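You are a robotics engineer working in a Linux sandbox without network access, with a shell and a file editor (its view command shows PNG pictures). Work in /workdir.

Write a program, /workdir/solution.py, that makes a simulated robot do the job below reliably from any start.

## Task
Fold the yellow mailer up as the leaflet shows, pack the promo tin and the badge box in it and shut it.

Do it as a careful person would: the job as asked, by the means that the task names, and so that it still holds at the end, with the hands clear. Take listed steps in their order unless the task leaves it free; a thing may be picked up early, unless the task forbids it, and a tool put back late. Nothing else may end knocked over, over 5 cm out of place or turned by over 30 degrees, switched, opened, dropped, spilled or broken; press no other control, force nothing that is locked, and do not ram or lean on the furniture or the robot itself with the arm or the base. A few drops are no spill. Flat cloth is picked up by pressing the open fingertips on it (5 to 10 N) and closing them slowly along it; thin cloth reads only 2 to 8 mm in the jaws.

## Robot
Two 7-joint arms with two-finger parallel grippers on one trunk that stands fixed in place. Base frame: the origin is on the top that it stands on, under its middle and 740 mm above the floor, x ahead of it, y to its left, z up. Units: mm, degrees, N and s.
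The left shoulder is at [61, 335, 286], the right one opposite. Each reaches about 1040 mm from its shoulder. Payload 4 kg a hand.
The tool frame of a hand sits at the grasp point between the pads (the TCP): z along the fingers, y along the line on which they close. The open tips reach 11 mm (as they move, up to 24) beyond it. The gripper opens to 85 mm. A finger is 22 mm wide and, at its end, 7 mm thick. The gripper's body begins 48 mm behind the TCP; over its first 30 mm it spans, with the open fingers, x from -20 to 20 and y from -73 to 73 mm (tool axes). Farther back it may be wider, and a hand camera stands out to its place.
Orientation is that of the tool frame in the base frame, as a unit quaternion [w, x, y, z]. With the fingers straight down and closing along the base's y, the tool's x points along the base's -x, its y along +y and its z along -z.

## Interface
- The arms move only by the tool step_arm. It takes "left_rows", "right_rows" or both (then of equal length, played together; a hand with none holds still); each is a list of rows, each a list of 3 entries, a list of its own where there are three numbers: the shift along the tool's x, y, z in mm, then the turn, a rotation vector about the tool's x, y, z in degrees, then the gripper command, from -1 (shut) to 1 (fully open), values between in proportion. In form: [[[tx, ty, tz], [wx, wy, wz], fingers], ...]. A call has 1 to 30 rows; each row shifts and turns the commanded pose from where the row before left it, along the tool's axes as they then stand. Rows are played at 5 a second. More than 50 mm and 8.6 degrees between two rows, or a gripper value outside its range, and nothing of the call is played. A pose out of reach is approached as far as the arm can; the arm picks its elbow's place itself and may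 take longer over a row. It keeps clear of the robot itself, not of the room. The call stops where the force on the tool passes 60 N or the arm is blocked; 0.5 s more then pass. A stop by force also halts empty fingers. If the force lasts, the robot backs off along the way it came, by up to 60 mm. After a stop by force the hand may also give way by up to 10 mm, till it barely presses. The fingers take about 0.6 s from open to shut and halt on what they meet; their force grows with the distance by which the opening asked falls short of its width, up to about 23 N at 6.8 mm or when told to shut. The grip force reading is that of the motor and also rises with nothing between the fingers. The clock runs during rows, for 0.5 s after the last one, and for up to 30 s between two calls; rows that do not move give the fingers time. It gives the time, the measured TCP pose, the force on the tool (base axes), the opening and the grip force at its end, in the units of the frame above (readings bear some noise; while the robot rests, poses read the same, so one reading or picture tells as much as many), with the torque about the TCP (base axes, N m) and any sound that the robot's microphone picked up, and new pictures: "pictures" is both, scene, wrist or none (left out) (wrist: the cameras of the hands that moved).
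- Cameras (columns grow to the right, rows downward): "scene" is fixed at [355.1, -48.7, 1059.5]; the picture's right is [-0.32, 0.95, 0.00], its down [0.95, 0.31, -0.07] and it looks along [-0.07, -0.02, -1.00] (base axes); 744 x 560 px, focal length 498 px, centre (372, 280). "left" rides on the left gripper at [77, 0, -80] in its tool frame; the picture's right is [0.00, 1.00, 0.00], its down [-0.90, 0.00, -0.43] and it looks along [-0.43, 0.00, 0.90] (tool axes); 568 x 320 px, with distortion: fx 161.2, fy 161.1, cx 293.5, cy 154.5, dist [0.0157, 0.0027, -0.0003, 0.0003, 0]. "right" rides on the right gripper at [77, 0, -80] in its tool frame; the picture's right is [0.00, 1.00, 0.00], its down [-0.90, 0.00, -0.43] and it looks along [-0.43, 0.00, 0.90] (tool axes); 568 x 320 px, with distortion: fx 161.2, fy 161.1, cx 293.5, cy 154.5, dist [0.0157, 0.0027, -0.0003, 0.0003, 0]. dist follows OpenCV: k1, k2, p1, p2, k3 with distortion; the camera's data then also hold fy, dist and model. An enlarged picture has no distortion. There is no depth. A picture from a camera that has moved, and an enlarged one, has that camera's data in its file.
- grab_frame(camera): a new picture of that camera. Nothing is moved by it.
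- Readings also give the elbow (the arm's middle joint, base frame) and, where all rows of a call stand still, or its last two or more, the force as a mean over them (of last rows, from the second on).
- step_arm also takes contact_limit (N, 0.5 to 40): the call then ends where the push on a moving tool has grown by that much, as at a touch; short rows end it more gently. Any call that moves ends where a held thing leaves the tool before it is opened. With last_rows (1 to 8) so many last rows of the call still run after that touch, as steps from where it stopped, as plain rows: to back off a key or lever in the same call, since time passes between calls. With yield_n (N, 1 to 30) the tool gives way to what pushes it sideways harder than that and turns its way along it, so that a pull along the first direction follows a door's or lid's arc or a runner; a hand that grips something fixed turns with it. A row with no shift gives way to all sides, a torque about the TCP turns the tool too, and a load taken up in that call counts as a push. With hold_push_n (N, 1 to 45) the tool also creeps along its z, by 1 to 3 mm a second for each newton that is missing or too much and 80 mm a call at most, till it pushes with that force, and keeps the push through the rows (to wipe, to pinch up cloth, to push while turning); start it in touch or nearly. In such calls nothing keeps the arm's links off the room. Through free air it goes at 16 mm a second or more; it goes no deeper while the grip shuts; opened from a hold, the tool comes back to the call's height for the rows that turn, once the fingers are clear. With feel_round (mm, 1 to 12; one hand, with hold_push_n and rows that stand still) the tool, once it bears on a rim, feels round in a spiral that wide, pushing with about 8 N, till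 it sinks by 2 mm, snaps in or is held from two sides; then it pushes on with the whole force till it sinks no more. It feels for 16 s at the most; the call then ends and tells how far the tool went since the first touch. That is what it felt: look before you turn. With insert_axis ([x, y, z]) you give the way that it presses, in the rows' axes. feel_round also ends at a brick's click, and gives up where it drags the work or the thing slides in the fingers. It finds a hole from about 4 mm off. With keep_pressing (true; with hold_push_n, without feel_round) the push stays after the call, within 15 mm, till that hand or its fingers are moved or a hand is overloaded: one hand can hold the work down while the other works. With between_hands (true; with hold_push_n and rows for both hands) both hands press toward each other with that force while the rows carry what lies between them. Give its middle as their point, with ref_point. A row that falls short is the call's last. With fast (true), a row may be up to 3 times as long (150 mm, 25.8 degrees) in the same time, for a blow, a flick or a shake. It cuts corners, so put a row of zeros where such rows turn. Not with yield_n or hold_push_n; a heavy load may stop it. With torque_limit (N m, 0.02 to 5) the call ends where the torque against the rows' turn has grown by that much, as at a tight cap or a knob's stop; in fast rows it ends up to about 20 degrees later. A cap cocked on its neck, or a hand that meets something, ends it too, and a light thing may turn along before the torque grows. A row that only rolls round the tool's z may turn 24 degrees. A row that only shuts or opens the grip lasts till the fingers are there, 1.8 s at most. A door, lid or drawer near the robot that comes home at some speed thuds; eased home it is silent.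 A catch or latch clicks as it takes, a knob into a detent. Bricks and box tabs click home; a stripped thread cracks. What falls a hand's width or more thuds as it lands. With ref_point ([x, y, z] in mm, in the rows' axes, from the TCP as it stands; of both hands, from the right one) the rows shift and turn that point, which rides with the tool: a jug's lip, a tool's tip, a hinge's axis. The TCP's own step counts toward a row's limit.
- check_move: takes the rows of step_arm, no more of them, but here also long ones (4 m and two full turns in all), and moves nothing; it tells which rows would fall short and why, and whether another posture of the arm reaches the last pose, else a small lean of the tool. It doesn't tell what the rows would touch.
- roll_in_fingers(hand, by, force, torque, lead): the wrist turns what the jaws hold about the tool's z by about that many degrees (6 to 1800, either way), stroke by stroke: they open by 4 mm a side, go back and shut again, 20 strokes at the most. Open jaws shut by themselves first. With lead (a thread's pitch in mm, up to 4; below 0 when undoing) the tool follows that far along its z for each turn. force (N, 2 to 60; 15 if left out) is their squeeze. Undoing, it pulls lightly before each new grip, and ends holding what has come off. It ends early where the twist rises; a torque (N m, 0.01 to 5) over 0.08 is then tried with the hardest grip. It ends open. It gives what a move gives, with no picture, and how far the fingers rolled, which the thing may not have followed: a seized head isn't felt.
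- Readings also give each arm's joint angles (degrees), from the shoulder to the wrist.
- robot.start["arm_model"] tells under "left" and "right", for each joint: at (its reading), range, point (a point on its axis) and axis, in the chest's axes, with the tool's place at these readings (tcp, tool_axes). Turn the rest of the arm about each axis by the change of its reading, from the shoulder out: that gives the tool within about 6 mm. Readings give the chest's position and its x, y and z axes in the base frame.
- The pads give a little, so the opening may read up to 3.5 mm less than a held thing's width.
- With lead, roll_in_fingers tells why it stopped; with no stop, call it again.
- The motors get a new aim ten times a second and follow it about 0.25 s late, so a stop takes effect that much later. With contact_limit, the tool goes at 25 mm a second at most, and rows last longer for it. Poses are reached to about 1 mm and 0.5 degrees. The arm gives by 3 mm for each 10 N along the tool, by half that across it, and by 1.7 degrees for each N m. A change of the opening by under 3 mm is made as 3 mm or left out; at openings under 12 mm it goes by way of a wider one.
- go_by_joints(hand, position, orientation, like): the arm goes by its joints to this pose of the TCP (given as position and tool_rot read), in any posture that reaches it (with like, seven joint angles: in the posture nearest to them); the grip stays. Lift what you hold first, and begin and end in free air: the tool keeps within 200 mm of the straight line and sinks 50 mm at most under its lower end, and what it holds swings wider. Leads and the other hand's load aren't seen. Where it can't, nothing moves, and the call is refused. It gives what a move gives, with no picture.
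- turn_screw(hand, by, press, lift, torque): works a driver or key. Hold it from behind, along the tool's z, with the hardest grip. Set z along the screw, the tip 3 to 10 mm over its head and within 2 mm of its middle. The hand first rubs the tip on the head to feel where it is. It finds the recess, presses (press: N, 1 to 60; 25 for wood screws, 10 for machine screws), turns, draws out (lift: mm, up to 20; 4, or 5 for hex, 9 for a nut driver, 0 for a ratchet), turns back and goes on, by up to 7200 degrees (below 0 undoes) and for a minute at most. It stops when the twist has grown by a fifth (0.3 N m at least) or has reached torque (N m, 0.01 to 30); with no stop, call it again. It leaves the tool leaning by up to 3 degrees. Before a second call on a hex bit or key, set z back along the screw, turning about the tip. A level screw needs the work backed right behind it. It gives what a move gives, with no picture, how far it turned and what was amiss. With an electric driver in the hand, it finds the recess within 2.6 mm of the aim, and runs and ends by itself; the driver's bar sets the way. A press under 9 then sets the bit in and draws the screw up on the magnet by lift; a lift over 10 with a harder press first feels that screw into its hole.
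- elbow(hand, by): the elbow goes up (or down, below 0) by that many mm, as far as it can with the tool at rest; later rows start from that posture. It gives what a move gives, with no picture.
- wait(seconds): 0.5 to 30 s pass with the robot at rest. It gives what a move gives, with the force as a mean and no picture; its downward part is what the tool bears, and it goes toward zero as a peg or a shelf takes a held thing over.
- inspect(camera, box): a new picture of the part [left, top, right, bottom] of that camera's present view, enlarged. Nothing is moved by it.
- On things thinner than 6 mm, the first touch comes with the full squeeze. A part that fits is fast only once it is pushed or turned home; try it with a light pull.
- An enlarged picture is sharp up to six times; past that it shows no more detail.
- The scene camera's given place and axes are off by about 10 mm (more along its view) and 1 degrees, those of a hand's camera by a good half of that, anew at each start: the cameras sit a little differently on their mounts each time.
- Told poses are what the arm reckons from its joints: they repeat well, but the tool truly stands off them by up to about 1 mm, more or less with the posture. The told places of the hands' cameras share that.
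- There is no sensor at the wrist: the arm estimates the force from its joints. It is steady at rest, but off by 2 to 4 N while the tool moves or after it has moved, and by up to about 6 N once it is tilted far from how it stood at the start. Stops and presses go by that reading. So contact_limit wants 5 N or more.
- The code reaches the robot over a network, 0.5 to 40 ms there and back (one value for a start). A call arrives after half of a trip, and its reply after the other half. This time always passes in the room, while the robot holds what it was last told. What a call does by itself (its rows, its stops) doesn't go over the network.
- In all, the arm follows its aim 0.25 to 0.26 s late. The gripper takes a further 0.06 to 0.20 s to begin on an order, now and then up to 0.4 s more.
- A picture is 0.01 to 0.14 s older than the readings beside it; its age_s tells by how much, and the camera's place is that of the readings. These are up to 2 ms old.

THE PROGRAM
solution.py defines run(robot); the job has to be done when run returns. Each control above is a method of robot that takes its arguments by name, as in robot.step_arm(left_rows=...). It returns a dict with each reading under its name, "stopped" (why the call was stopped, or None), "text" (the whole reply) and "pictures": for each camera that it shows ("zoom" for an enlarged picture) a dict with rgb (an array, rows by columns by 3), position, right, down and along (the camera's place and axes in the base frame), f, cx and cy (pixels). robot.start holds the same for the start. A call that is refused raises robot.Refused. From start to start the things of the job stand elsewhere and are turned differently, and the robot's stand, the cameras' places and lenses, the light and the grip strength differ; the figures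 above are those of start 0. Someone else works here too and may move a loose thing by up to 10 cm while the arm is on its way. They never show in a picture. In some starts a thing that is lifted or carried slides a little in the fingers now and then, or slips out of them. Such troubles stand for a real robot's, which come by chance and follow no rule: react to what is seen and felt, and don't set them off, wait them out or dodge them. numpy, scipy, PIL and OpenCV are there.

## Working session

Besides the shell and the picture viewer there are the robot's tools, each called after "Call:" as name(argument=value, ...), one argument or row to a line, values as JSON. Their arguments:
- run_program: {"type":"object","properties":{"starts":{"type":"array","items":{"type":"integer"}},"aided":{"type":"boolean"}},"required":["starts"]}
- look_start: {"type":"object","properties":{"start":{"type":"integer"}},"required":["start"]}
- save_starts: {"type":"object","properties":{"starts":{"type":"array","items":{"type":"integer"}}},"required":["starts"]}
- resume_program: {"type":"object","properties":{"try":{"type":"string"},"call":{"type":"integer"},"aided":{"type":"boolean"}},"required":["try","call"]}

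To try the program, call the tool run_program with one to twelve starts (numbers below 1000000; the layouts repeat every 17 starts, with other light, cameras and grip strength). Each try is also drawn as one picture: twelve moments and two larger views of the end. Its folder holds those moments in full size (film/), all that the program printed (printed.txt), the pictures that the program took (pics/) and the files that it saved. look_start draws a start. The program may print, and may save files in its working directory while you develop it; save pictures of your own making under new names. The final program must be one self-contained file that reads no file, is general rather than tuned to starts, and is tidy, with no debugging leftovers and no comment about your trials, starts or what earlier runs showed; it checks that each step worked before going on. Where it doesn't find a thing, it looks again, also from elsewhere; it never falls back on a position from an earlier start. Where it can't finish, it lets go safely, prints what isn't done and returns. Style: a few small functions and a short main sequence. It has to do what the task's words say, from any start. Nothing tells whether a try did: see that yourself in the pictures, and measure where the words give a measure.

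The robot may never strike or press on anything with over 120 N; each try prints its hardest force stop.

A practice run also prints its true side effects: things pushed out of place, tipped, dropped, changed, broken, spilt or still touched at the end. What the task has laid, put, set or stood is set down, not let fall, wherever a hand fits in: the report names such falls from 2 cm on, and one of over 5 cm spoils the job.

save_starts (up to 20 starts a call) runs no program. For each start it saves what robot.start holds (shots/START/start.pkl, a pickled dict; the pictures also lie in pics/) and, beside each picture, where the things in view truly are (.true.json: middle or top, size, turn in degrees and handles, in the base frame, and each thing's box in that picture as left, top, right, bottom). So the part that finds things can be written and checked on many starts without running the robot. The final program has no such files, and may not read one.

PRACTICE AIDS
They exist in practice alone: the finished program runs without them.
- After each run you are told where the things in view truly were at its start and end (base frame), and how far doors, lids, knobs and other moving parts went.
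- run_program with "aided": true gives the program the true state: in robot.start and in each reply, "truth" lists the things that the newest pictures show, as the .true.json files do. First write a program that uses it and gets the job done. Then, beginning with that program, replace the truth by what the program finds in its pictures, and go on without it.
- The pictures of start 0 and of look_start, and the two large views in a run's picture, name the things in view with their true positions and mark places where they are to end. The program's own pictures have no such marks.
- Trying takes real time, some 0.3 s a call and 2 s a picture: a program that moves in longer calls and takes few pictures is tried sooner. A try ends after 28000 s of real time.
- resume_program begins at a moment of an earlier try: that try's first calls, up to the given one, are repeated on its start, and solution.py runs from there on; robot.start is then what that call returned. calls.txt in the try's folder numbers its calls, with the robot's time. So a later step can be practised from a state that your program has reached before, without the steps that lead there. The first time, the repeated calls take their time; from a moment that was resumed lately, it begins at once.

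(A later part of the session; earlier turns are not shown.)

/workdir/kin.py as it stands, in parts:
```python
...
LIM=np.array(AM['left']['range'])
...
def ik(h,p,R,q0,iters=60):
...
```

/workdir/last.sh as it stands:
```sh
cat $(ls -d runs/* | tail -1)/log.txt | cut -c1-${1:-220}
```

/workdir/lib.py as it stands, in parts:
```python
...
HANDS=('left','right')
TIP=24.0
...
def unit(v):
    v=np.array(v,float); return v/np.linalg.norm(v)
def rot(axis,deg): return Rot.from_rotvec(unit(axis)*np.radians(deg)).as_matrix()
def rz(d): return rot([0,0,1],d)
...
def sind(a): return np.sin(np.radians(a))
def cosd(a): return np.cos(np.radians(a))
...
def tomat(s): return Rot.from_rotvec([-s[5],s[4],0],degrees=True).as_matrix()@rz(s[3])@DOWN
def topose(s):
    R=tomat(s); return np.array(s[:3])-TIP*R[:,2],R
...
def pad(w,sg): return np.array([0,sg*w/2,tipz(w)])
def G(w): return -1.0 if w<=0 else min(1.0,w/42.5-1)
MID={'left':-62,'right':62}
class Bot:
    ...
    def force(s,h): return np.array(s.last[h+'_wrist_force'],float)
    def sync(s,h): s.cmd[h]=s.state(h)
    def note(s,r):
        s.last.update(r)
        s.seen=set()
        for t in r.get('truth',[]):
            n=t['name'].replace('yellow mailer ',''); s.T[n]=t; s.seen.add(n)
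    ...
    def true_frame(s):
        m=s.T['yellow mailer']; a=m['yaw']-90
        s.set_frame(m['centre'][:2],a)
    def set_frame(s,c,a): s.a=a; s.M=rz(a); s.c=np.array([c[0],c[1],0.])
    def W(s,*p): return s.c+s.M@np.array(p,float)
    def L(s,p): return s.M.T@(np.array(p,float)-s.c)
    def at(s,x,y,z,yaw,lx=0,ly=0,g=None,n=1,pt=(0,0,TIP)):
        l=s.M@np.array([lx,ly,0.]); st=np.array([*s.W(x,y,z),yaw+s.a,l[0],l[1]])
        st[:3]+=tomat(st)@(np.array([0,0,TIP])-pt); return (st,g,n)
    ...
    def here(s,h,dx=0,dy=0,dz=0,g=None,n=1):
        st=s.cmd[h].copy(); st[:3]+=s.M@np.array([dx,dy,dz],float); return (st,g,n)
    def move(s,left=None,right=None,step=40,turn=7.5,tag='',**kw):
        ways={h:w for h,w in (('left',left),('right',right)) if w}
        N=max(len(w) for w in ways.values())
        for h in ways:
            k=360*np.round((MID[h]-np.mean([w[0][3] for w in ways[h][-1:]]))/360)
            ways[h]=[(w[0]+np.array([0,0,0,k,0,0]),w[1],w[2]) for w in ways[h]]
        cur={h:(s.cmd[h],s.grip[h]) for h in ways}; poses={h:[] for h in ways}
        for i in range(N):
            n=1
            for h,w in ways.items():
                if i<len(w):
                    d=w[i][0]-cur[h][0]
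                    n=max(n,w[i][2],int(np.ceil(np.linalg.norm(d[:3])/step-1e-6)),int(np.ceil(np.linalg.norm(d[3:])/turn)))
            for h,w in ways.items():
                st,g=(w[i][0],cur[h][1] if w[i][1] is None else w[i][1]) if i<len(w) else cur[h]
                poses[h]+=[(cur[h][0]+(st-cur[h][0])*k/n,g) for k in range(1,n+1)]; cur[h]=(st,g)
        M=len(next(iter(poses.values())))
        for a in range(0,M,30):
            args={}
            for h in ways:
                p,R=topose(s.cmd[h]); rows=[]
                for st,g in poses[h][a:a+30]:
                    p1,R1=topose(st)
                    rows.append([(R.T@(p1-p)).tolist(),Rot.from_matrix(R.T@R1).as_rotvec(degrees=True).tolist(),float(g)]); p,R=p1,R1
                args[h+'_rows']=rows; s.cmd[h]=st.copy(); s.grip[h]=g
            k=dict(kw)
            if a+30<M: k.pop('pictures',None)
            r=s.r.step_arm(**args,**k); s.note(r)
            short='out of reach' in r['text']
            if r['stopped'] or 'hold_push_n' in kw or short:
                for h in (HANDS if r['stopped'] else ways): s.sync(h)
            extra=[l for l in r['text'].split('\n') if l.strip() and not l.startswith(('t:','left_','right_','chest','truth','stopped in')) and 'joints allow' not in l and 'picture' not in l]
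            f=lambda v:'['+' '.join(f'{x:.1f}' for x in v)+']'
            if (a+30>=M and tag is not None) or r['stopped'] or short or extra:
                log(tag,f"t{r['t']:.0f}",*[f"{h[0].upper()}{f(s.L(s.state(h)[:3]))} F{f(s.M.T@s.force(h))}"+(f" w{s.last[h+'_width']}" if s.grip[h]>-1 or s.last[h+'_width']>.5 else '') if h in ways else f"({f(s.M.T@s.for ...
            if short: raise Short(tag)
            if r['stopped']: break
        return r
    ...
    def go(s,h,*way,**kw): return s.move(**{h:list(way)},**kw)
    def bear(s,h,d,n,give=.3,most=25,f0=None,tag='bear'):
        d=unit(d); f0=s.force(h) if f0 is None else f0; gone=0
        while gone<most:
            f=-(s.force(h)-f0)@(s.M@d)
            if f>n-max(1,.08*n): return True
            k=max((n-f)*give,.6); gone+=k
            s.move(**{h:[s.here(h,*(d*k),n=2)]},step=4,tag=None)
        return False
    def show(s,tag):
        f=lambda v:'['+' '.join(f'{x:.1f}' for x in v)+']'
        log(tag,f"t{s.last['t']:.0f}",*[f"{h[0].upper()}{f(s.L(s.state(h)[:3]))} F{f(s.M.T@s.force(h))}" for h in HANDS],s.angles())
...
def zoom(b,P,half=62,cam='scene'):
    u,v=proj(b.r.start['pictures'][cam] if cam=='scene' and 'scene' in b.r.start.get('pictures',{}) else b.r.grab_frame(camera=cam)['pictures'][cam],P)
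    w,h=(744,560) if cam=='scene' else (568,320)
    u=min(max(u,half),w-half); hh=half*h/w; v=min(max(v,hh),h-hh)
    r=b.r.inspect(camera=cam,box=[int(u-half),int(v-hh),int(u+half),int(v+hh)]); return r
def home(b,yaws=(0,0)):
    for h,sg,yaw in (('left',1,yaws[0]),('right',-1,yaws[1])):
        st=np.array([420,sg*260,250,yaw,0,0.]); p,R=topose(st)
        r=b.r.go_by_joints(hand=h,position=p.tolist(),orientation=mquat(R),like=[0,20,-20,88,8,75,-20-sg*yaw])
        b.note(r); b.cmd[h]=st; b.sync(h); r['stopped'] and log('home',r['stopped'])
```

```bash
cd /workdir && sh last.sh 330
```

```text
app t10 L[-31.3 15.8 8.4] F[-0.1 -0.6 0.0] R[112.4 -24.3 9.9] F[0.6 -0.6 -0.6] w30.0    M[0,0,2|0|0]
held t14 L[-30.4 15.2 2.4] F[0.3 11.9 42.4] R[112.5 -24.3 10.7] F[0.6 -0.6 -0.7]  M[0,0,2|0|0]
table t18 L[-30.5 15.0 2.4] F[0.4 11.8 42.4] R[114.3 -24.1 1.8] F[-1.3 0.2 4.1]  M[0,0,2|0|0]
[129.23639471 -24.02682165   0.370617  ]
edge t24 L[-31.6 14.5 2.6] F[-0.6 10.8 41.5] R[103.4 -25.1 1.9] F[16.2 -3.4 -0.8]  M[-1,-1,2|0|0]
[118.37500419 -25.15845635   0.89997633]
cmd [106.72490636 -25.          -1.72      ]
arc 6 t24 ([-1.2 10.7 41.5]) R[102.7 -25.3 7.1] F[14.9 -2.7 -2.0] w33.5   fw=5 M[-1,-1,2|0|0]
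arc 12 t25 ([-1.6 10.5 41.1]) R[101.9 -25.7 11.8] F[15.0 -2.2 -1.2] w33.5   fw=9 M[-1,-2,2|0|0]
arc 18 t26 ([-1.7 10.4 41.4]) R[100.5 -25.9 17.0] F[14.3 -0.5 -2.2] w33.1   fw=14 M[-1,-2,2|0|0]
arc 24 t27 ([-2.0 10.2 41.3]) R[99.0 -26.2 21.8] F[14.0 -1.0 -0.6] w33.5   fw=19 M[-1,-2,2|0|0]
arc 30 t28 ([-2.1 10.0 41.2]) R[96.6 -26.2 27.1] F[13.8 -1.3 -0.4] w33.5   fw=24 M[-2,-1,2|0|0]
arc 36 t29 ([-2.3 10.2 41.3]) R[94.5 -26.3 31.4] F[13.7 -2.1 1.0] w33.5   fw=28 M[-2,-1,2|0|0]
arc 42 t30 ([-2.2 10.0 41.2]) R[91.8 -26.5 36.2] F[14.1 -1.1 1.7] w33.1   fw=33 M[-2,-1,2|0|0]
arc 48 t31 ([-2.3 10.0 41.2]) R[88.7 -26.5 40.3] F[12.6 -0.7 2.0] w33.1   fw=38 M[-2,-1,2|0|0]
off t31 ([-0.4 9.9 41.2]) R[89.0 -24.3 53.7] F[-0.3 0.2 -1.9] w30.0   fw=14 M[-2,-1,2|0|0]
```

```bash
cd /workdir
cat > /tmp/r.py <<'E'
import sys; sys.path.insert(0,'/workdir')
from kin import *
import os; os.chdir('/tmp')
from lib import topose
print(LIM)
for lean in ((0,0),(-15,0),(-15,-15),(0,-25),(15,0)):
  print('lean',lean)
  for x in (150,180,210,240,270,300):
    o=[]
    for y in (0,-60,-120,-180,-240,-300):
        q,e,P=ik('right',*topose([x,y,40,180,*lean]),[0,20,-20,88,8,75,160],150)
        o.append(f"{'ok' if e<1 else '--'}{np.linalg.norm(P[5]-P[1]):4.0f}/{q[3]:3.0f}/{q[6]:4.0f}")
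    print(x,*o)
E
python3 /tmp/r.py; grep -h "out of reach" runs/*/log.txt | cut -c1-330 | head
```

```text
[[-175.  175.]
 [-126.  126.]
 [-175.  175.]
 [   2.  145.]
 [-175.  175.]
 [-117.  117.]
 [-175.  175.]]
lean (0, 0)
150 -- 533/ 88/ 160 -- 533/ 88/ 160 -- 533/ 88/ 160 -- 533/ 88/ 160 -- 533/ 88/ 160 -- 533/ 88/ 160
180 -- 533/ 88/ 160 -- 533/ 88/ 160 -- 533/ 88/ 160 -- 533/ 88/ 160 -- 533/ 88/ 160 -- 533/ 88/ 160
210 -- 533/ 88/ 160 -- 533/ 88/ 160 -- 533/ 88/ 160 -- 533/ 88/ 160 -- 533/ 88/ 160 -- 533/ 88/ 160
240 -- 533/ 88/ 160 -- 533/ 88/ 160 -- 533/ 88/ 160 -- 533/ 88/ 160 -- 533/ 88/ 160 -- 533/ 88/ 160
270 ok 402/115/ 104 -- 533/ 88/ 160 -- 533/ 88/ 160 -- 533/ 88/ 160 -- 533/ 88/ 160 -- 533/ 88/ 160
300 ok 419/112/ 109 ok 373/121/ 113 ok 332/129/ 120 -- 533/ 88/ 160 -- 533/ 88/ 160 -- 533/ 88/ 160
lean (-15, 0)
150 -- 533/ 88/ 160 -- 533/ 88/ 160 -- 533/ 88/ 160 -- 533/ 88/ 160 -- 533/ 88/ 160 -- 533/ 88/ 160
180 -- 533/ 88/ 160 -- 533/ 88/ 160 -- 533/ 88/ 160 -- 533/ 88/ 160 -- 533/ 88/ 160 -- 533/ 88/ 160
210 -- 533/ 88/ 160 -- 533/ 88/ 160 -- 533/ 88/ 160 -- 533/ 88/ 160 -- 533/ 88/ 160 -- 533/ 88/ 160
240 -- 533/ 88/ 160 -- 533/ 88/ 160 -- 533/ 88/ 160 -- 533/ 88/ 160 -- 533/ 88/ 160 -- 533/ 88/ 160
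270 -- 533/ 88/ 160 -- 533/ 88/ 160 -- 533/ 88/ 160 -- 533/ 88/ 160 -- 533/ 88/ 160 -- 533/ 88/ 160
300 -- 533/ 88/ 160 -- 533/ 88/ 160 -- 533/ 88/ 160 -- 533/ 88/ 160 -- 533/ 88/ 160 -- 533/ 88/ 160
lean (-15, -15)
150 -- 533/ 88/ 160 -- 533/ 88/ 160 -- 533/ 88/ 160 -- 533/ 88/ 160 -- 533/ 88/ 160 -- 533/ 88/ 160
180 -- 533/ 88/ 160 -- 533/ 88/ 160 -- 533/ 88/ 160 -- 533/ 88/ 160 -- 533/ 88/ 160 -- 533/ 88/ 160
210 -- 533/ 88/ 160 -- 533/ 88/ 160 -- 533/ 88/ 160 -- 533/ 88/ 160 -- 533/ 88/ 160 -- 533/ 88/ 160
240 -- 533/ 88/ 160 -- 533/ 88/ 160 -- 533/ 88/ 160 -- 533/ 88/ 160 -- 533/ 88/ 160 -- 531/ 88/ 160
270 -- 533/ 88/ 160 -- 533/ 88/ 160 -- 533/ 88/ 160 -- 533/ 88/ 160 -- 533/ 88/ 160 -- 531/ 88/ 160
300 -- 533/ 88/ 160 -- 533/ 88/ 160 -- 533/ 88/ 160 -- 533/ 88/ 160 -- 533/ 88/ 160 -- 531/ 88/ 160
lean (0, -25)
150 -- 533/ 88/ 160 -- 533/ 88/ 160 -- 533/ 88/ 160 -- 533/ 88/ 160 -- 531/ 88/ 160 -- 531/ 88/ 160
180 -- 533/ 88/ 160 -- 533/ 88/ 160 -- 533/ 88/ 160 -- 533/ 88/ 160 -- 531/ 88/ 160 -- 531/ 88/ 160
210 -- 533/ 88/ 160 -- 533/ 88/ 160 -- 533/ 88/ 160 -- 533/ 88/ 160 -- 531/ 88/ 160 -- 531/ 88/ 160
240 -- 533/ 88/ 160 -- 533/ 88/ 160 -- 533/ 88/ 160 -- 533/ 88/ 160 -- 531/ 88/ 160 -- 531/ 88/ 160
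270 -- 533/ 88/ 160 -- 533/ 88/ 160 -- 533/ 88/ 160 -- 533/ 88/ 160 -- 531/ 88/ 160 -- 531/ 88/ 160
300 -- 533/ 88/ 160 -- 533/ 88/ 160 -- 533/ 88/ 160 -- 533/ 88/ 160 -- 531/ 88/ 160 -- 531/ 88/ 160
lean (15, 0)
150 -- 533/ 88/ 160 -- 533/ 88/ 160 -- 533/ 88/ 160 -- 533/ 88/ 160 -- 533/ 88/ 160 -- 533/ 88/ 160
180 -- 533/ 88/ 160 -- 533/ 88/ 160 -- 533/ 88/ 160 -- 533/ 88/ 160 -- 533/ 88/ 160 -- 533/ 88/ 160
210 ok 415/113/ 117 ok 369/122/ 123 -- 533/ 88/ 160 -- 533/ 88/ 160 -- 533/ 88/ 160 -- 533/ 88/ 160
240 ok 432/109/ 121 ok 388/118/ 126 ok 349/125/ 133 ok 317/131/ 142 -- 533/ 88/ 160 -- 533/ 88/ 160
270 ok 452/105/ 123 ok 410/114/ 129 ok 373/121/ 136 ok 342/127/ 144 ok 320/131/ 153 ok 309/133/ 163
300 ok 472/101/ 126 ok 432/109/ 132 ok 397/116/ 138 ok 369/122/ 146 ok 348/125/ 154 ok 337/128/ 164
app t 6.0 l err [-0.2 -1.9 25.1] p [176.5  -8.6  58.5] F [0.5 1.2 0.1] w 0.0 r err [ 0.  -0.5 -0.5] p [376.8 -99.6 173.5] F [-0.7 -0.1 -1.2] w 0.0  left hand out of reach, approached as far as the arm can: row 13 (row 13: joint 4 at its end (1 is at the shoulder); short by 25.0 mm and 0.0 degrees) ::16 
app t 1.7 l err [137.9  46.1 167.6] p [319.4   5.8 202.7] F [2.1 0.  0.9] w 0.0 r err [  74.5 -151.4   60.6] p [ 450.2 -245.6  234.6] F [-0.6 -0.3 -1.2] w 0.0  right hand out of reach, approached as far as the arm can: row 5 (row 5: the arm would meet the other arm; short by 4.0 mm and 1.0 degrees) ::16 
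app t2 L[177.4 64.9 206.6] F[1.5 -0.7 -0.1] R[197.3 -297.8 240.2] F[-1.3 -0.3 -0.7]  right hand out of reach, approached as far as the arm can: row 9 (row 9: joint 6, 7 at its end (1 is at the shoulder); short by 10.0 mm and 7.0 degrees)  M[0,0,2|0|0]
app t30 R[161.4 -60.3 76.7] F[0.0 -1.4 -0.8]  right hand out of reach, approached as far as the arm can: row 7 (row 7: joint 6 at its end (1 is at the shoulder); short by 26.0 mm and 5.0 degrees)  M[0,0,2|0|0]
```

```bash
cd /workdir && python3 - <<'E'
s=open('lib.py').read()
old=s[s.index("    def bear(s"):s.index("    def show(s")]
s=s.replace(old,'''    def bear(s,h,d,n,give=.3,most=25,tag='bear'):
        d=unit(d); f0=s.force(h); gone=0
        while gone<most:
            F=s.M.T@(s.force(h)-f0); f=-F@d
            if f>n-max(1,.08*n): return True
            k=max((n-f)*give,.6); gone+=k; side=(F+f*d)*[.3,.3,0]*(f>5)
            s.move(**{h:[s.here(h,*(d*k+side),n=2)]},step=4,tag=None)
        return False
''')
s=s.replace("def topose(s):","""SHOULDER={'left':np.array([61,335,286.]),'right':np.array([61,-335,286.])}
def upright(lx,ly): return tomat([0,0,0,0,lx,ly])@[0,0,-1]
def reachable(h,st):
    st=st.copy()
    while np.linalg.norm(d:=st[:3]+333.5*upright(*st[4:])-SHOULDER[h])<254: st[4:]+=.5*unit(d[:2])
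    return st
def topose(s):""")
s=s.replace("poses[h]+=[(cur[h][0]+(st-cur[h][0])*k/n,g) for k in range(1,n+1)]","poses[h]+=[(reachable(h,cur[h][0]+(st-cur[h][0])*k/n),g) for k in range(1,n+1)]")
s=s.replace("if i<len(w):\n                    d=w[i][0]-cur[h][0]","if i<len(w):\n                    d=reachable(h,w[i][0])-reachable(h,cur[h][0])")
s=s.replace("step=40,turn=7.5","step=30,turn=6")
open('lib.py','w').write(s)
E
cat > steps.py <<'E'
SIDE={1:'right',-1:'left'}
def truth_frame(b):
    if 'yellow mailer' not in b.seen: b.note(b.r.grab_frame(camera='scene'))
    b.true_frame()
def rod(b,K,m,lean,yaw=0,w=0,pt=None,radius=11,deep=18,floor=2):
    """pose whose finger bears on the card point K from the side m"""
    u=upright(*lean); c=u@m
    tip=K+m*(radius/np.sqrt(1-min(c,0)**2)+max(0,deep*c))-deep*u
    if tip[2]<floor: tip=tip+u*(floor-tip[2])/u[2]
    return b.at(*tip,yaw,*lean,G(w),1,(0,0,TIP) if pt is None else pt)
def wall(f,a):
    return np.array([f*59,0,1.5]),np.array([f*cosd(a),0,sind(a)]),np.array([-f*sind(a),0,cosd(a)])
YH=np.array([0,1.,0]); ZH=np.array([0,0,1.])
def hold(b,h,X,Y,n,yaw=0,lean=(0,0),top=120):
    b.go(h,b.at(X,Y,top,yaw,*lean,-1),b.at(X,Y,8,yaw,*lean),tag='to hold')
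    ok=b.bear(h,(0,0,-1),n); b.show(f'held {ok}')
def rise(b,h,z): 
    b.sync(h); return b.here(h,dz=z-b.cmd[h][2])
def front_wall(b,sg):
    A,B=HANDS[::sg]; at=b.at
    w=30; pt=pad(w,-sg); Y=-25*sg; yaw=-90*sg
    b.move(**{A:[at(-30,15*sg,150,170*sg,0,5*sg,-1),at(-30,15*sg,8,170*sg,0,5*sg)],B:[at(140,Y,150,yaw,8,0,G(w)),at(128,Y,3,yaw,8,0,G(w),1,pt)]},tag='app')
    b.bear(A,(0,0,-1),42); b.show('held')
    b.bear(B,(0,0,-1),4); b.bear(B,(-1,0,0),18,give=.45); b.show('edge')
    st=b.cmd[B]; c=b.L(topose(st)[0]+tomat(st)@pt)-[59,0,1.5]
    b.go(B,*[at(*(rot([0,-1,0],a)@c+[59,0,1.5]),yaw,8,0,G(w),1,pt) for a in range(4,49,4)],step=5,tag='lift')
    b.go(B,b.here(B,dx=30,dz=10),at(132,Y,4,yaw,30,0,G(w),1,pt),tag='under')
    def P(a):
        o,r,n=wall(1,a); return rod(b,o+62*r+Y*YH,-n,(30,0),yaw,w,pt,1.5,15,5)
    b.go(B,P(5),*[P(a) for a in range(10,121,5)],P(120),step=8,tag='fold')
    b.go(B,*[P(a) for a in range(115,49,-10)],step=12,tag='back')
    b.move(**{A:[rise(b,A,200),at(0,260*sg,230,170*sg)],B:[rise(b,B,80)]},tag='off')
OUT=np.array([(x,s*y) for s in (1,-1) for x,y in ((90,143),(54,226),(-54,226),(-210,135),(-297,77))])
def turn_round(b,sg,xf):
    B=HANDS[::sg][1]; at=b.at; Y=35*sg; yaw=-90*sg
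    b.go(B,at(85,Y,85,yaw,25,0,G(40)),at(76,Y,33,yaw,25,0),tag='over')
    b.go(B,b.here(B,g=-1,n=5),tag='grip')
    b.go(B,*[at(59+36*cosd(a),Y,1.5+36*sind(a),yaw,90-a,0) for a in (70,80,90)],step=5,tag='erect')
    ext=lambda t:(abs(sind(t['yaw']))*t['size'][0]+abs(cosd(t['yaw']))*t['size'][1])/2
    tin,box=b.T['promo tin'],b.T['badge box']
    hi,lo=tin['centre'][1]-ext(tin),box['centre'][1]+ext(box)
    a0,c0=b.a,b.c.copy(); way=[]
    for k in np.linspace(0,1,31)[1:]:
        a=a0+(180*sg-a0)*k; ys=(OUT@rz(a)[1,:2]); y1,y2=lo-ys.min(),hi-ys.max()
        y=(y1+y2)/2 if y2-y1<50 else np.clip(c0[1]*(1-k),y1+25,y2-25)
        b.set_frame((c0[0]+(xf-c0[0])*min(1,5*k),y),a); way.append(at(59,Y,37.5,yaw))
    b.go(B,*way,step=12,turn=5,tag='drag')
    b.go(B,*[at(59+2.2*k,Y,37.5,yaw,0,0,G(2.4*k+2)) for k in range(1,11)],tag='release')
    b.go(B,b.here(B,g=G(40),n=2),rise(b,B,130),tag='up')
def back_wall(b,s):
    B,A=SIDE[s],SIDE[-s]; at=b.at
    b.go(B,at(-100,220*s,200,0,0,0,-1),at(-192,200*s,60,0,0,60*s),at(-192,165*s,-10,0,0,60*s),tag='to wing')
    hold(b,A,33,-70*s,30,lean=(15,0))
    def P(a):
        o,r,n=wall(-1,a); k=np.clip(a/116,0,1)
        return rod(b,o+133*r+135*s*YH,-n,(-25*k,(60-15*k)*s),deep=22,floor=-99)
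    b.go(B,P(-4),step=10,tag='under')
    for top in (60,120):
        b.go(B,*[P(a) for a in range(top-56,top+1,4)],step=12,tag=f'arc')
    zoom(b,b.W(0,0,80),130)
    b.go(B,*[P(a) for a in range(115,44,-10)],step=20,tag='back')
    b.go(B,b.here(B,dy=70*s),at(0,230*s,150,0),tag='away')
def ear(b,f,s,top=160):
    h=SIDE[s]; o,r,n=wall(f,62)
    lean=(5,8*s) if f>0 else (12,20*s)
    def P(e):
        d=s*YH*cosd(e)+n*sind(e); m=s*YH*sind(e)-n*cosd(e)
        return rod(b,o+53.7*r+90*s*YH+42*d,m,lean)
    p=P(-20); q=(p[0]+np.r_[b.M@[0,50*s,0],0,0,0],-1,1)
    b.go(h,(q[0]+[0,0,70,0,0,0],-1,1),q,p,tag='to ear')
    b.go(h,*[P(e) for e in range(-10,top+1,10)],P(top),step=8,tag=f'ear {f} {s}')
    b.go(h,P(top-20),P(top-40),P(top-60),rise(b,h,100) if 0 else (P(top-60)[0]+np.r_[b.M@[-f*10,20*s,60],0,0,0],-1,1),step=15,tag='off')
E
cat > exp.py <<'E'
def run(robot):
    b=Bot(robot); b.true_frame(); at=b.at
    sg=1 if b.a>0 else -1
    home(b,(-150,-60) if sg>0 else (60,150))
    front_wall(b,sg); truth_frame(b)
    turn_round(b,sg,300); zoom(b,b.W(0,0,0),200); b.show('turned'); truth_frame(b)
    back_wall(b,sg); truth_frame(b)
    ear(b,-1,sg); ear(b,1,sg); zoom(b,b.W(0,0,0),130); b.show('ears')
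E
cat > mk.sh <<'E'
cat lib.py steps.py ${1:-exp.py} > solution.py; python3 -c "import ast;ast.parse(open('solution.py').read())"
E
sh mk.sh
```

```text
(no output)
```

Call:
run_program(
  starts=[3],
  aided=true,
)

```text
start 3: the program crashed; ended at 43 s after 21 calls; force stops 0; side effects: mailer front is still touched; picture: runs/018_start3/film.png
truly, at the start (base frame, mm): yellow mailer middle [228.0, -77.0, 2.0], turned 103.0 degrees; promo tin middle [152.0, 239.0, 10.0], turned -137.0 degrees; yellow mailer inside top [224.0, -78.0, 3.0], turned 103.0 degrees; badge box middle [205.0, -372.0, 10.0], turned -47.0 degrees; yellow mailer right front ear middle [288.0, 57.0, 2.0], turned to -0.0 degrees (shut 90.0, open 0.0); yellow mailer front wall middle [316.0, -56.0, 2.0], turned to 0.0 degrees (shut 90.0, open 0.0); yellow mailer left front ear middle [342.0, -169.0, 2.0], turned to -0.0 degrees (shut 90.0, open 0.0); yellow mailer right outer wall middle [199.0, 45.0, 2.0], turned to -0.0 degrees (shut 90.0, open 0.0); yellow mailer right wall top middle [191.0, 79.0, 2.0], turned to 0.0 degrees (shut 90.0, open 0.0); yellow mailer right inner wall middle [183.0, 112.0, 2.0], turned to 0.0 degrees (shut 90.0, open 0.0); yellow mailer left inner wall middle [273.0, -266.0, 2.0], turned to 0.0 degrees (shut 90.0, open 0.0); yellow mailer left outer wall middle [257.0, -198.0, 2.0], turned to -0.0 degrees (shut 90.0, open 0.0); yellow mailer left wall top middle [265.0, -232.0, 2.0], turned to 0.0 degrees (shut 90.0, open 0.0); yellow mailer right back ear middle [114.0, 15.0, 2.0], turned to 0.0 degrees (shut 90.0, open 0.0); yellow mailer back wall middle [140.0, -98.0, 2.0], turned to -0.0 degrees (shut 90.0, open 0.0)
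truly, at the end (base frame, mm): yellow mailer middle [225.0, -76.0, 4.0], turned 102.0 degrees; promo tin middle [152.0, 239.0, 10.0], turned -137.0 degrees; yellow mailer inside top [221.0, -77.0, 5.0], turned 102.0 degrees; badge box middle [205.0, -372.0, 10.0], turned -47.0 degrees; yellow mailer front wall middle [298.0, -60.0, 32.0], turned to 57.9 degrees (shut 90.0, open 0.0); yellow mailer left front ear middle [323.0, -174.0, 31.0], turned to -0.0 degrees (shut 90.0, open 0.0); yellow mailer back wall middle [137.0, -96.0, 2.0], turned to 0.7 degrees (shut 90.0, open 0.0); yellow mailer right outer wall middle [198.0, 46.0, 4.0], turned to 0.0 degrees (shut 90.0, open 0.0); yellow mailer right back ear middle [113.0, 18.0, 2.0], turned to 0.0 degrees (shut 90.0, open 0.0); yellow mailer right front ear middle [273.0, 53.0, 31.0], turned to 0.0 degrees (shut 90.0, open 0.0); yellow mailer left outer wall middle [252.0, -198.0, 3.0], turned to -0.0 degrees (shut 90.0, open 0.0); yellow mailer right wall top middle [191.0, 80.0, 4.0], turned to -0.0 degrees (shut 90.0, open 0.0); yellow mailer left back ear middle [163.0, -209.0, 2.0], turned to 0.0 degrees (shut 90.0, open 0.0); yellow mailer lid middle [50.0, -115.0, 2.0], turned to 0.6 degrees (shut 90.0, open 0.0); yellow mailer left wall top middle [260.0, -232.0, 3.0], turned to 0.0 degrees (shut 90.0, open 0.0); yellow mailer right lid wing middle [27.0, -12.0, 2.0], turned to 0.0 degrees (shut 90.0, open 0.0)
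truly, parts that move: yellow mailer right front ear turns from 90 (shut) to 0 (open) degrees: -0 at the start, -0 to -0 on the way, 0 at the end; yellow mailer front wall turns from 90 (shut) to 0 (open) degrees: 0 at the start, 0 to 116.3 on the way, 57.9 at the end; yellow mailer left front ear turns from 90 (shut) to 0 (open) degrees: -0 at the start, -0 to -0 on the way, -0 at the end; yellow mailer right outer wall turns from 90 (shut) to 0 (open) degrees: -0 at the start, -0 to -0 on the way, 0 at the end; yellow mailer right wall top turns from 90 (shut) to 0 (open) degrees: 0 at the start, 0 to 0 on the way, -0 at the end; yellow mailer right inner wall turns from 90 (shut) to 0 (open) degrees: 0 at the start, 0 to 0 on the way, -0 at the end; yellow mailer left inner wall turns from 90 (shut) to 0 (open) degrees: 0 at the start, 0 to 0 on the way, 0 at the end; yellow mailer left outer wall turns from 90 (shut) to 0 (open) degrees: -0 at the start, -0 to -0 on the way, -0 at the end
Traceback (most recent call last):
  File "solution.py", line 217, in run
    front_wall(b,sg); truth_frame(b)
    ~~~~~~~~~~^^^^^^
  File "solution.py", line 172, in front_wall
    b.move(**{A:[rise(b,A,200),at(0,260*sg,230,170*sg)],B:[rise(b,B,80)]},tag='off')
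    ~~~~~~^^^^^^^^^^^^^^^^^^^^^^^^^^^^^^^^^^^^^^^^^^^^^^^^^^^^^^^^^^^^^^^^^^^^^^^^^^
  File "solution.py", line 110, in move
    if short: raise Short(tag)
              ^^^^^^^^^^^^^^^^
<run_path>.Short: off
```

```bash
cd /workdir && sh last.sh 330
```

```text
app t11 L[-29.9 15.5 6.1] F[0.0 0.1 -0.5] R[111.3 -24.9 4.6] F[0.2 -0.1 -0.5] w30.0    M[0,0,2|0|0]
held t14 L[-29.9 15.3 2.6] F[-1.5 5.4 38.8] R[111.5 -24.6 5.1] F[-0.1 -0.3 -0.5]  M[0,0,2|0|0]
edge t24 L[-31.0 15.1 2.4] F[-2.7 4.2 38.5] R[103.3 -25.9 1.9] F[15.4 -2.3 -0.3]  M[-1,-1,2|0|0]
lift t27 ([-3.3 4.3 38.2]) R[87.9 -26.0 41.9] F[13.2 -3.3 4.6] w33.5   fw=40 M[-1,-1,2|0|0]
under t29 ([-3.3 4.4 38.5]) R[117.0 -24.4 11.6] F[-0.7 -1.1 0.4] w30.4   fw=14 M[-1,-1,2|0|0]
fold t34 ([-3.4 4.3 38.4]) R[20.4 -25.1 56.8] F[5.0 -1.5 -0.9] w31.2   fw=116 M[-1,-1,2|0|0]
back t36 ([-3.5 4.1 38.3]) R[73.5 -24.6 46.0] F[-0.5 -0.2 -0.1] w30.4   fw=58 M[-1,-1,2|0|0]
off t42 L[-29.6 18.1 64.4] F[1.3 -0.3 -0.2] R[73.8 -24.3 60.4] F[0.7 -1.2 -2.8] w30.4  left hand out of reach, approached as far as the arm can: row 25 (row 25: joint 6, 7 at its end (1 is at the shoulder); short by 3.0 mm and 6.0 degrees) bw=1 fw=58 lid=1 M[-3,2,4|-1|1]
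```

```bash
cd /workdir && python3 - <<'E'
s=open('lib.py').read()
old=s[s.index("            k=360*np.round"):s.index("        cur={h:")]
s=s.replace(old,"""            ways[h]=[(w[0]+np.array([0,0,0,360*np.round((MID[h]-w[0][3])/360),0,0]),w[1],w[2]) for w in ways[h]]
""")
open('lib.py','w').write(s)
s=open('steps.py').read()
s=s.replace("""    b.move(**{A:[rise(b,A,200),at(0,260*sg,230,170*sg)],B:[rise(b,B,80)]},tag='off')
""","""    b.go(B,at(76,Y,33,yaw,28,0,G(40)),tag='deeper')
    b.go(A,rise(b,A,200),at(30,280*sg,280,120*sg),tag='off')
""")
s=s.replace("b.go(B,at(85,Y,85,yaw,25,0,G(40)),at(76,Y,33,yaw,25,0),tag='over')","b.go(B,at(76,Y,33,yaw,28,0,G(40)),tag='over')")
s=s.replace("at(30,280*sg,280,120*sg)","(np.array([330,330*sg,250,-150*sg,0,0.]),-1,1)")
open('steps.py','w').write(s)
E
sh mk.sh
```

```text
(no output)
```

Call:
run_program(
  starts=[3],
  aided=true,
)

```text
start 3: the program ran to its end; ended at 117 s after 51 calls; force stops 1, the hardest at 60 N; side effects: mailer is still touched; picture: runs/019_start3/film.png
truly, at the start (base frame, mm): yellow mailer middle [228.0, -77.0, 2.0], turned 103.0 degrees; promo tin middle [152.0, 239.0, 10.0], turned -137.0 degrees; yellow mailer inside top [224.0, -78.0, 3.0], turned 103.0 degrees; badge box middle [205.0, -372.0, 10.0], turned -47.0 degrees; yellow mailer right front ear middle [288.0, 57.0, 2.0], turned to -0.0 degrees (shut 90.0, open 0.0); yellow mailer front wall middle [316.0, -56.0, 2.0], turned to 0.0 degrees (shut 90.0, open 0.0); yellow mailer left front ear middle [342.0, -169.0, 2.0], turned to -0.0 degrees (shut 90.0, open 0.0); yellow mailer right outer wall middle [199.0, 45.0, 2.0], turned to -0.0 degrees (shut 90.0, open 0.0); yellow mailer right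 wall top middle [191.0, 79.0, 2.0], turned to 0.0 degrees (shut 90.0, open 0.0); yellow mailer right inner wall middle [183.0, 112.0, 2.0], turned to 0.0 degrees (shut 90.0, open 0.0); yellow mailer left inner wall middle [273.0, -266.0, 2.0], turned to 0.0 degrees (shut 90.0, open 0.0); yellow mailer left outer wall middle [257.0, -198.0, 2.0], turned to -0.0 degrees (shut 90.0, open 0.0); yellow mailer left wall top middle [265.0, -232.0, 2.0], turned to 0.0 degrees (shut 90.0, open 0.0); yellow mailer right back ear middle [114.0, 15.0, 2.0], turned to 0.0 degrees (shut 90.0, open 0.0); yellow mailer back wall middle [140.0, -98.0, 2.0], turned to -0.0 degrees (shut 90.0, open 0.0)
truly, at the end (base frame, mm): yellow mailer middle [313.0, -64.0, 2.0], turned -89.0 degrees; promo tin middle [152.0, 239.0, 10.0], turned -137.0 degrees; yellow mailer inside top [317.0, -64.0, 3.0], turned -89.0 degrees; badge box middle [205.0, -372.0, 10.0], turned -47.0 degrees; yellow mailer left front ear middle [233.0, 50.0, 25.0], turned to -0.0 degrees (shut 90.0, open 0.0); yellow mailer left outer wall middle [311.0, 60.0, 2.0], turned to 0.8 degrees (shut 90.0, open 0.0); yellow mailer front wall middle [234.0, -66.0, 25.0], turned to 49.8 degrees (shut 90.0, open 0.0); yellow mailer left wall top middle [311.0, 95.0, 2.0], turned to -0.0 degrees (shut 90.0, open 0.0); yellow mailer right front ear middle [256.0, -161.0, 41.0], turned to 76.9 degrees (shut 90.0, open 0.0); yellow mailer left inner wall middle [310.0, 130.0, 3.0], turned to -0.0 degrees (shut 90.0, open 0.0); yellow mailer left back ear middle [401.0, 53.0, 5.0], turned to 0.2 degrees (shut 90.0, open 0.0); yellow mailer right outer wall middle [315.0, -189.0, 2.0], turned to -0.0 degrees (shut 90.0, open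 0.0); yellow mailer right wall top middle [316.0, -224.0, 2.0], turned to -0.0 degrees (shut 90.0, open 0.0); yellow mailer back wall middle [404.0, -63.0, 5.0], turned to 5.7 degrees (shut 90.0, open 0.0); yellow mailer right inner wall middle [316.0, -259.0, 2.0], turned to -0.0 degrees (shut 90.0, open 0.0); yellow mailer right back ear middle [404.0, -179.0, 5.0], turned to 0.1 degrees (shut 90.0, open 0.0)
truly, parts that move: yellow mailer right front ear turns from 90 (shut) to 0 (open) degrees: -0 at the start, -0 to 151.1 on the way, 76.9 at the end; yellow mailer front wall turns from 90 (shut) to 0 (open) degrees: 0 at the start, 0 to 116.2 on the way, 49.8 at the end; yellow mailer left front ear turns from 90 (shut) to 0 (open) degrees: -0 at the start, -0 to -0 on the way, -0 at the end; yellow mailer right outer wall turns from 90 (shut) to 0 (open) degrees: -0 at the start, -0 to 0.1 on the way, -0 at the end; yellow mailer right wall top turns from 90 (shut) to 0 (open) degrees: 0 at the start, 0 to 0 on the way, -0 at the end; yellow mailer right inner wall turns from 90 (shut) to 0 (open) degrees: 0 at the start, 0 to 0 on the way, -0 at the end; yellow mailer left inner wall turns from 90 (shut) to 0 (open) degrees: 0 at the start, 0 to 0 on the way, -0 at the end; yellow mailer left outer wall turns from 90 (shut) to 0 (open) degrees: -0 at the start, -0 to 0.8 on the way, 0.8 at the end
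```

```bash
cd /workdir && sh last.sh 330 | tail -n +7
```

```text
back t39 ([-2.5 3.7 40.2]) R[72.7 -24.8 45.9] F[-0.9 -1.1 0.3] w30.4   fw=58 M[-1,-1,2|0|0]
deeper t40 ([-2.7 3.5 40.3]) R[74.5 -25.2 34.8] F[-0.0 -1.3 -0.5] w40.6   fw=58 M[-1,-1,2|0|0]
off t45 L[190.9 376.0 238.6] F[0.4 -1.2 -0.2]   fw=58 M[-1,1,2|0|0]
over t46 R[73.8 34.9 34.0] F[-1.5 -0.7 -1.9] w40.6   fw=58 M[0,0,2|0|0]
grip t48 R[73.8 35.1 33.7] F[-0.1 -1.5 -1.1] w3.1   bw=1 fw=61 M[-1,-1,3|0|1]
erect t50 R[57.4 34.5 38.6] F[0.0 -0.3 -1.8] w2.7   bw=1 fw=88 M[-2,-1,3|0|1]
drag t63 R[60.9 36.0 38.7] F[2.4 0.2 -0.7] w2.7   bw=1 fw=88 M[1,0,3|0|1]
release t66 R[82.4 36.5 37.9] F[-0.6 0.4 -1.5] w27.3   fw=55 M[-13,0,2|1|0]
up t68 R[82.7 35.7 130.4] F[0.3 -1.2 -2.7] w40.2   fw=55 M[-13,0,2|1|0]
turned t68 L[-29.6 -394.5 238.6] F[-0.4 1.4 -0.2] R[82.7 35.7 130.4] F[0.3 -1.2 -2.7] fw=55 M[-13,0,2|1|0]
to wing t74 R[-191.7 165.9 -8.7] F[-1.5 2.2 -1.3]    M[0,0,2|0|0]
to hold t78 L[33.3 -73.9 5.6] F[-2.1 -2.4 2.5] in row 16 (left hand): the force on the tool passed its limit  stops so far: 1, the hardest at 60 N fw=55 lid=-1 M[0,0,2|0|0]
None t79 L[33.2 -73.7 5.1] F[0.7 -6.2 24.2]  stops so far: 1, the hardest at 60 N fw=55 lid=-1 M[0,0,2|0|0]
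None t80 L[33.1 -73.8 5.1] F[-0.1 -5.2 28.7]  stops so far: 1, the hardest at 60 N fw=55 lid=-1 M[0,1,2|0|0]
None t81 L[33.3 -73.8 5.0] F[-1.5 -5.0 30.5]  stops so far: 1, the hardest at 60 N fw=55 lid=-1 M[0,1,2|0|0]
held True t81 L[33.3 -73.8 5.0] F[-1.5 -5.0 30.5] R[-191.8 166.1 -8.6] F[-1.1 2.0 -1.7] fw=55 lid=-1 M[0,1,2|0|0]
under t83 ([-1.6 -5.0 30.2]) R[-190.7 115.9 -31.1] F[-0.8 2.7 -1.9]  stops so far: 1, the hardest at 60 N fw=55 lid=-1 M[0,1,2|0|0]
arc t86 ([-1.6 -4.7 30.4]) R[-130.9 118.1 98.5] F[-0.6 2.1 -2.8]  stops so far: 1, the hardest at 60 N bw=6 fw=55 low=1 lid=-2 rlw=23 M[0,1,2|0|0]
arc t90 ([-1.6 -4.6 30.6]) R[-4.8 120.4 115.3] F[-2.4 1.4 -1.2]  stops so far: 1, the hardest at 60 N bw=6 fw=55 low=1 M[0,1,2|0|0]
back t94 ([-1.6 -4.8 30.5]) R[-158.2 117.8 74.8] F[-1.4 0.9 -0.5]  stops so far: 1, the hardest at 60 N bw=6 fw=55 low=1 lid=-2 rlw=23 M[0,1,2|0|0]
away t97 ([-1.9 -3.9 30.4]) R[-0.2 230.8 149.8] F[0.7 0.3 -2.2]  stops so far: 1, the hardest at 60 N bw=6 fw=55 low=1 M[0,1,2|0|0]
to ear t99 ([-1.7 -4.4 30.6]) R[-113.2 118.6 19.2] F[0.8 1.0 -2.8]  stops so far: 1, the hardest at 60 N bw=6 fw=55 low=1 rlw=23 M[0,0,2|0|0]
ear -1 1 t105 ([-1.6 -4.1 30.3]) R[-55.6 53.0 50.0] F[1.1 1.7 -2.0]  stops so far: 1, the hardest at 60 N bw=6 fw=55 low=1 rlw=23 M[0,0,2|0|0]
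off t108 ([-1.9 -4.0 30.3]) R[-38.3 116.0 114.7] F[0.6 -0.3 -2.3]  stops so far: 1, the hardest at 60 N bw=6 fw=55 low=1 M[0,0,2|0|0]
to ear t110 ([-1.9 -3.9 30.3]) R[105.4 123.4 19.5] F[0.7 0.7 -1.1]  stops so far: 1, the hardest at 60 N bw=6 fw=59 low=1 rfe=4 M[0,0,2|0|0]
ear 1 1 t114 ([-1.9 -3.7 30.1]) R[55.0 55.0 46.2] F[-0.8 1.7 -1.2]  stops so far: 1, the hardest at 60 N bw=6 fw=51 low=1 rfe=151 M[0,0,2|0|0]
off t117 ([-2.0 -3.9 30.1]) R[34.0 115.3 111.8] F[-0.1 -1.3 -1.5]  stops so far: 1, the hardest at 60 N bw=6 fw=50 low=1 rfe=77 M[0,0,2|0|0]
ears t117 L[33.5 -73.7 4.8] F[-2.0 -3.9 30.1] R[34.0 115.3 111.8] F[-0.1 -1.3 -1.5] bw=6 fw=50 low=1 rfe=77 M[0,0,2|0|0]
```

View /workdir/runs/019_start3/film.png

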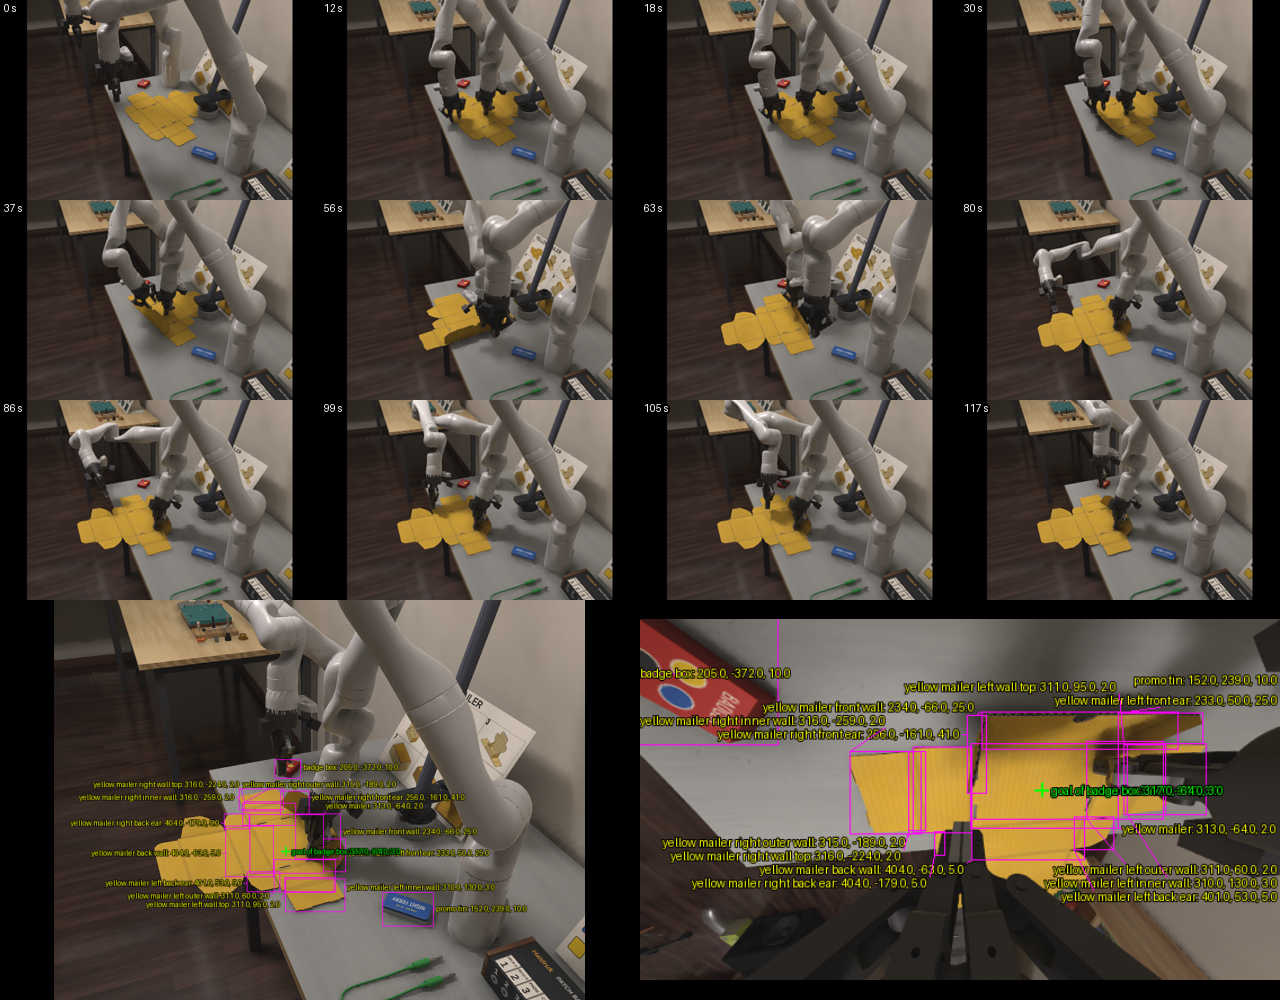

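```bash
cd /workdir && cat runs/019_start3/calls.txt | sed -n 22,40p | tr '\n' ';'; ls runs/019_start3/pics runs/019_start3/film; sed -i "s/if l.strip() and not l.startswith(('t:'/if l.strip() and not l.startswith(('stops so far','t:'/" lib.py
```

```text
22 37.0 s step_arm;23 39.0 s step_arm;24 40.2 s step_arm;25 45.1 s step_arm;26 46.3 s step_arm;27 48.2 s step_arm;28 49.9 s step_arm;29 56.4 s step_arm;30 62.9 s step_arm;31 66.0 s step_arm;32 67.7 s step_arm;33 67.7 s inspect;34 74.2 s step_arm;35 78.1 s step_arm;36 79.2 s step_arm;37 80.1 s step_arm;38 81.0 s step_arm;39 82.7 s step_arm;40 86.4 s step_arm;runs/019_start3/film:
00_0s.png
01_12s.png
02_18s.png
03_30s.png
04_37s.png
05_56s.png
06_63s.png
07_80s.png
08_86s.png
09_99s.png
10_105s.png
11_117s.png

runs/019_start3/pics:
000_left.json
000_left.png
000_right.json
000_right.png
000_scene.json
000_scene.png
042_zoom.json
042_zoom.png
054_zoom.json
054_zoom.png
067_zoom.json
067_zoom.png
```

```bash
cd /workdir && python3 - <<'E'
s=open('steps.py').read()
s=s.replace("b.go(h,b.at(X,Y,top,yaw,*lean,-1),b.at(X,Y,8,yaw,*lean),tag='to hold')","b.go(h,b.at(X,Y,top,yaw,*lean,-1),b.at(X,Y,25,yaw,*lean),b.at(X,Y,8,yaw,*lean,None,3),tag='to hold')")
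old=s[s.index("def back_wall"):s.index("def ear(")]
s=s.replace(old,'''def back_wall(b,s):
    B,A=SIDE[s],SIDE[-s]; at=b.at
    b.go(B,at(-100,220*s,200,0,0,0,-1),at(-254,120*s,60,0,0,60*s),at(-254,110*s,-10,0,0,65*s),tag='to wing')
    hold(b,A,33,-70*s,30,lean=(15,0))
    def P(a):
        o,r,n=wall(-1,a); k=np.clip(a/116,0,1)
        return rod(b,o+195*r+77*s*YH,-n,(-35*k,(65-25*k)*s),deep=28,floor=-99)
    b.go(B,P(-2),step=10,tag='under')
    for top in range(20,121,20):
        b.go(B,*[P(a) for a in range(top-16,top+1,4)],step=15,tag=f'arc {top}')
    zoom(b,b.W(0,0,80),130)
    b.go(B,*[P(a) for a in range(115,44,-10)],step=20,tag='back')
    b.go(B,b.here(B,dy=100*s),at(0,230*s,150,0),tag='away')
''')
s=s.replace("    if 'yellow mailer' not in b.seen: b.note(b.r.grab_frame(camera='scene'))","    b.note(b.r.grab_frame(camera='scene'))")
open('steps.py','w').write(s)
E
cat > exp.py <<'E'
def run(robot):
    b=Bot(robot); sg=1; truth_frame(b)
    back_wall(b,sg); truth_frame(b)
    ear(b,-1,sg); ear(b,1,sg); zoom(b,b.W(0,0,0),130); b.show('ears')
E
sh mk.sh
```

```text
(no output)
```

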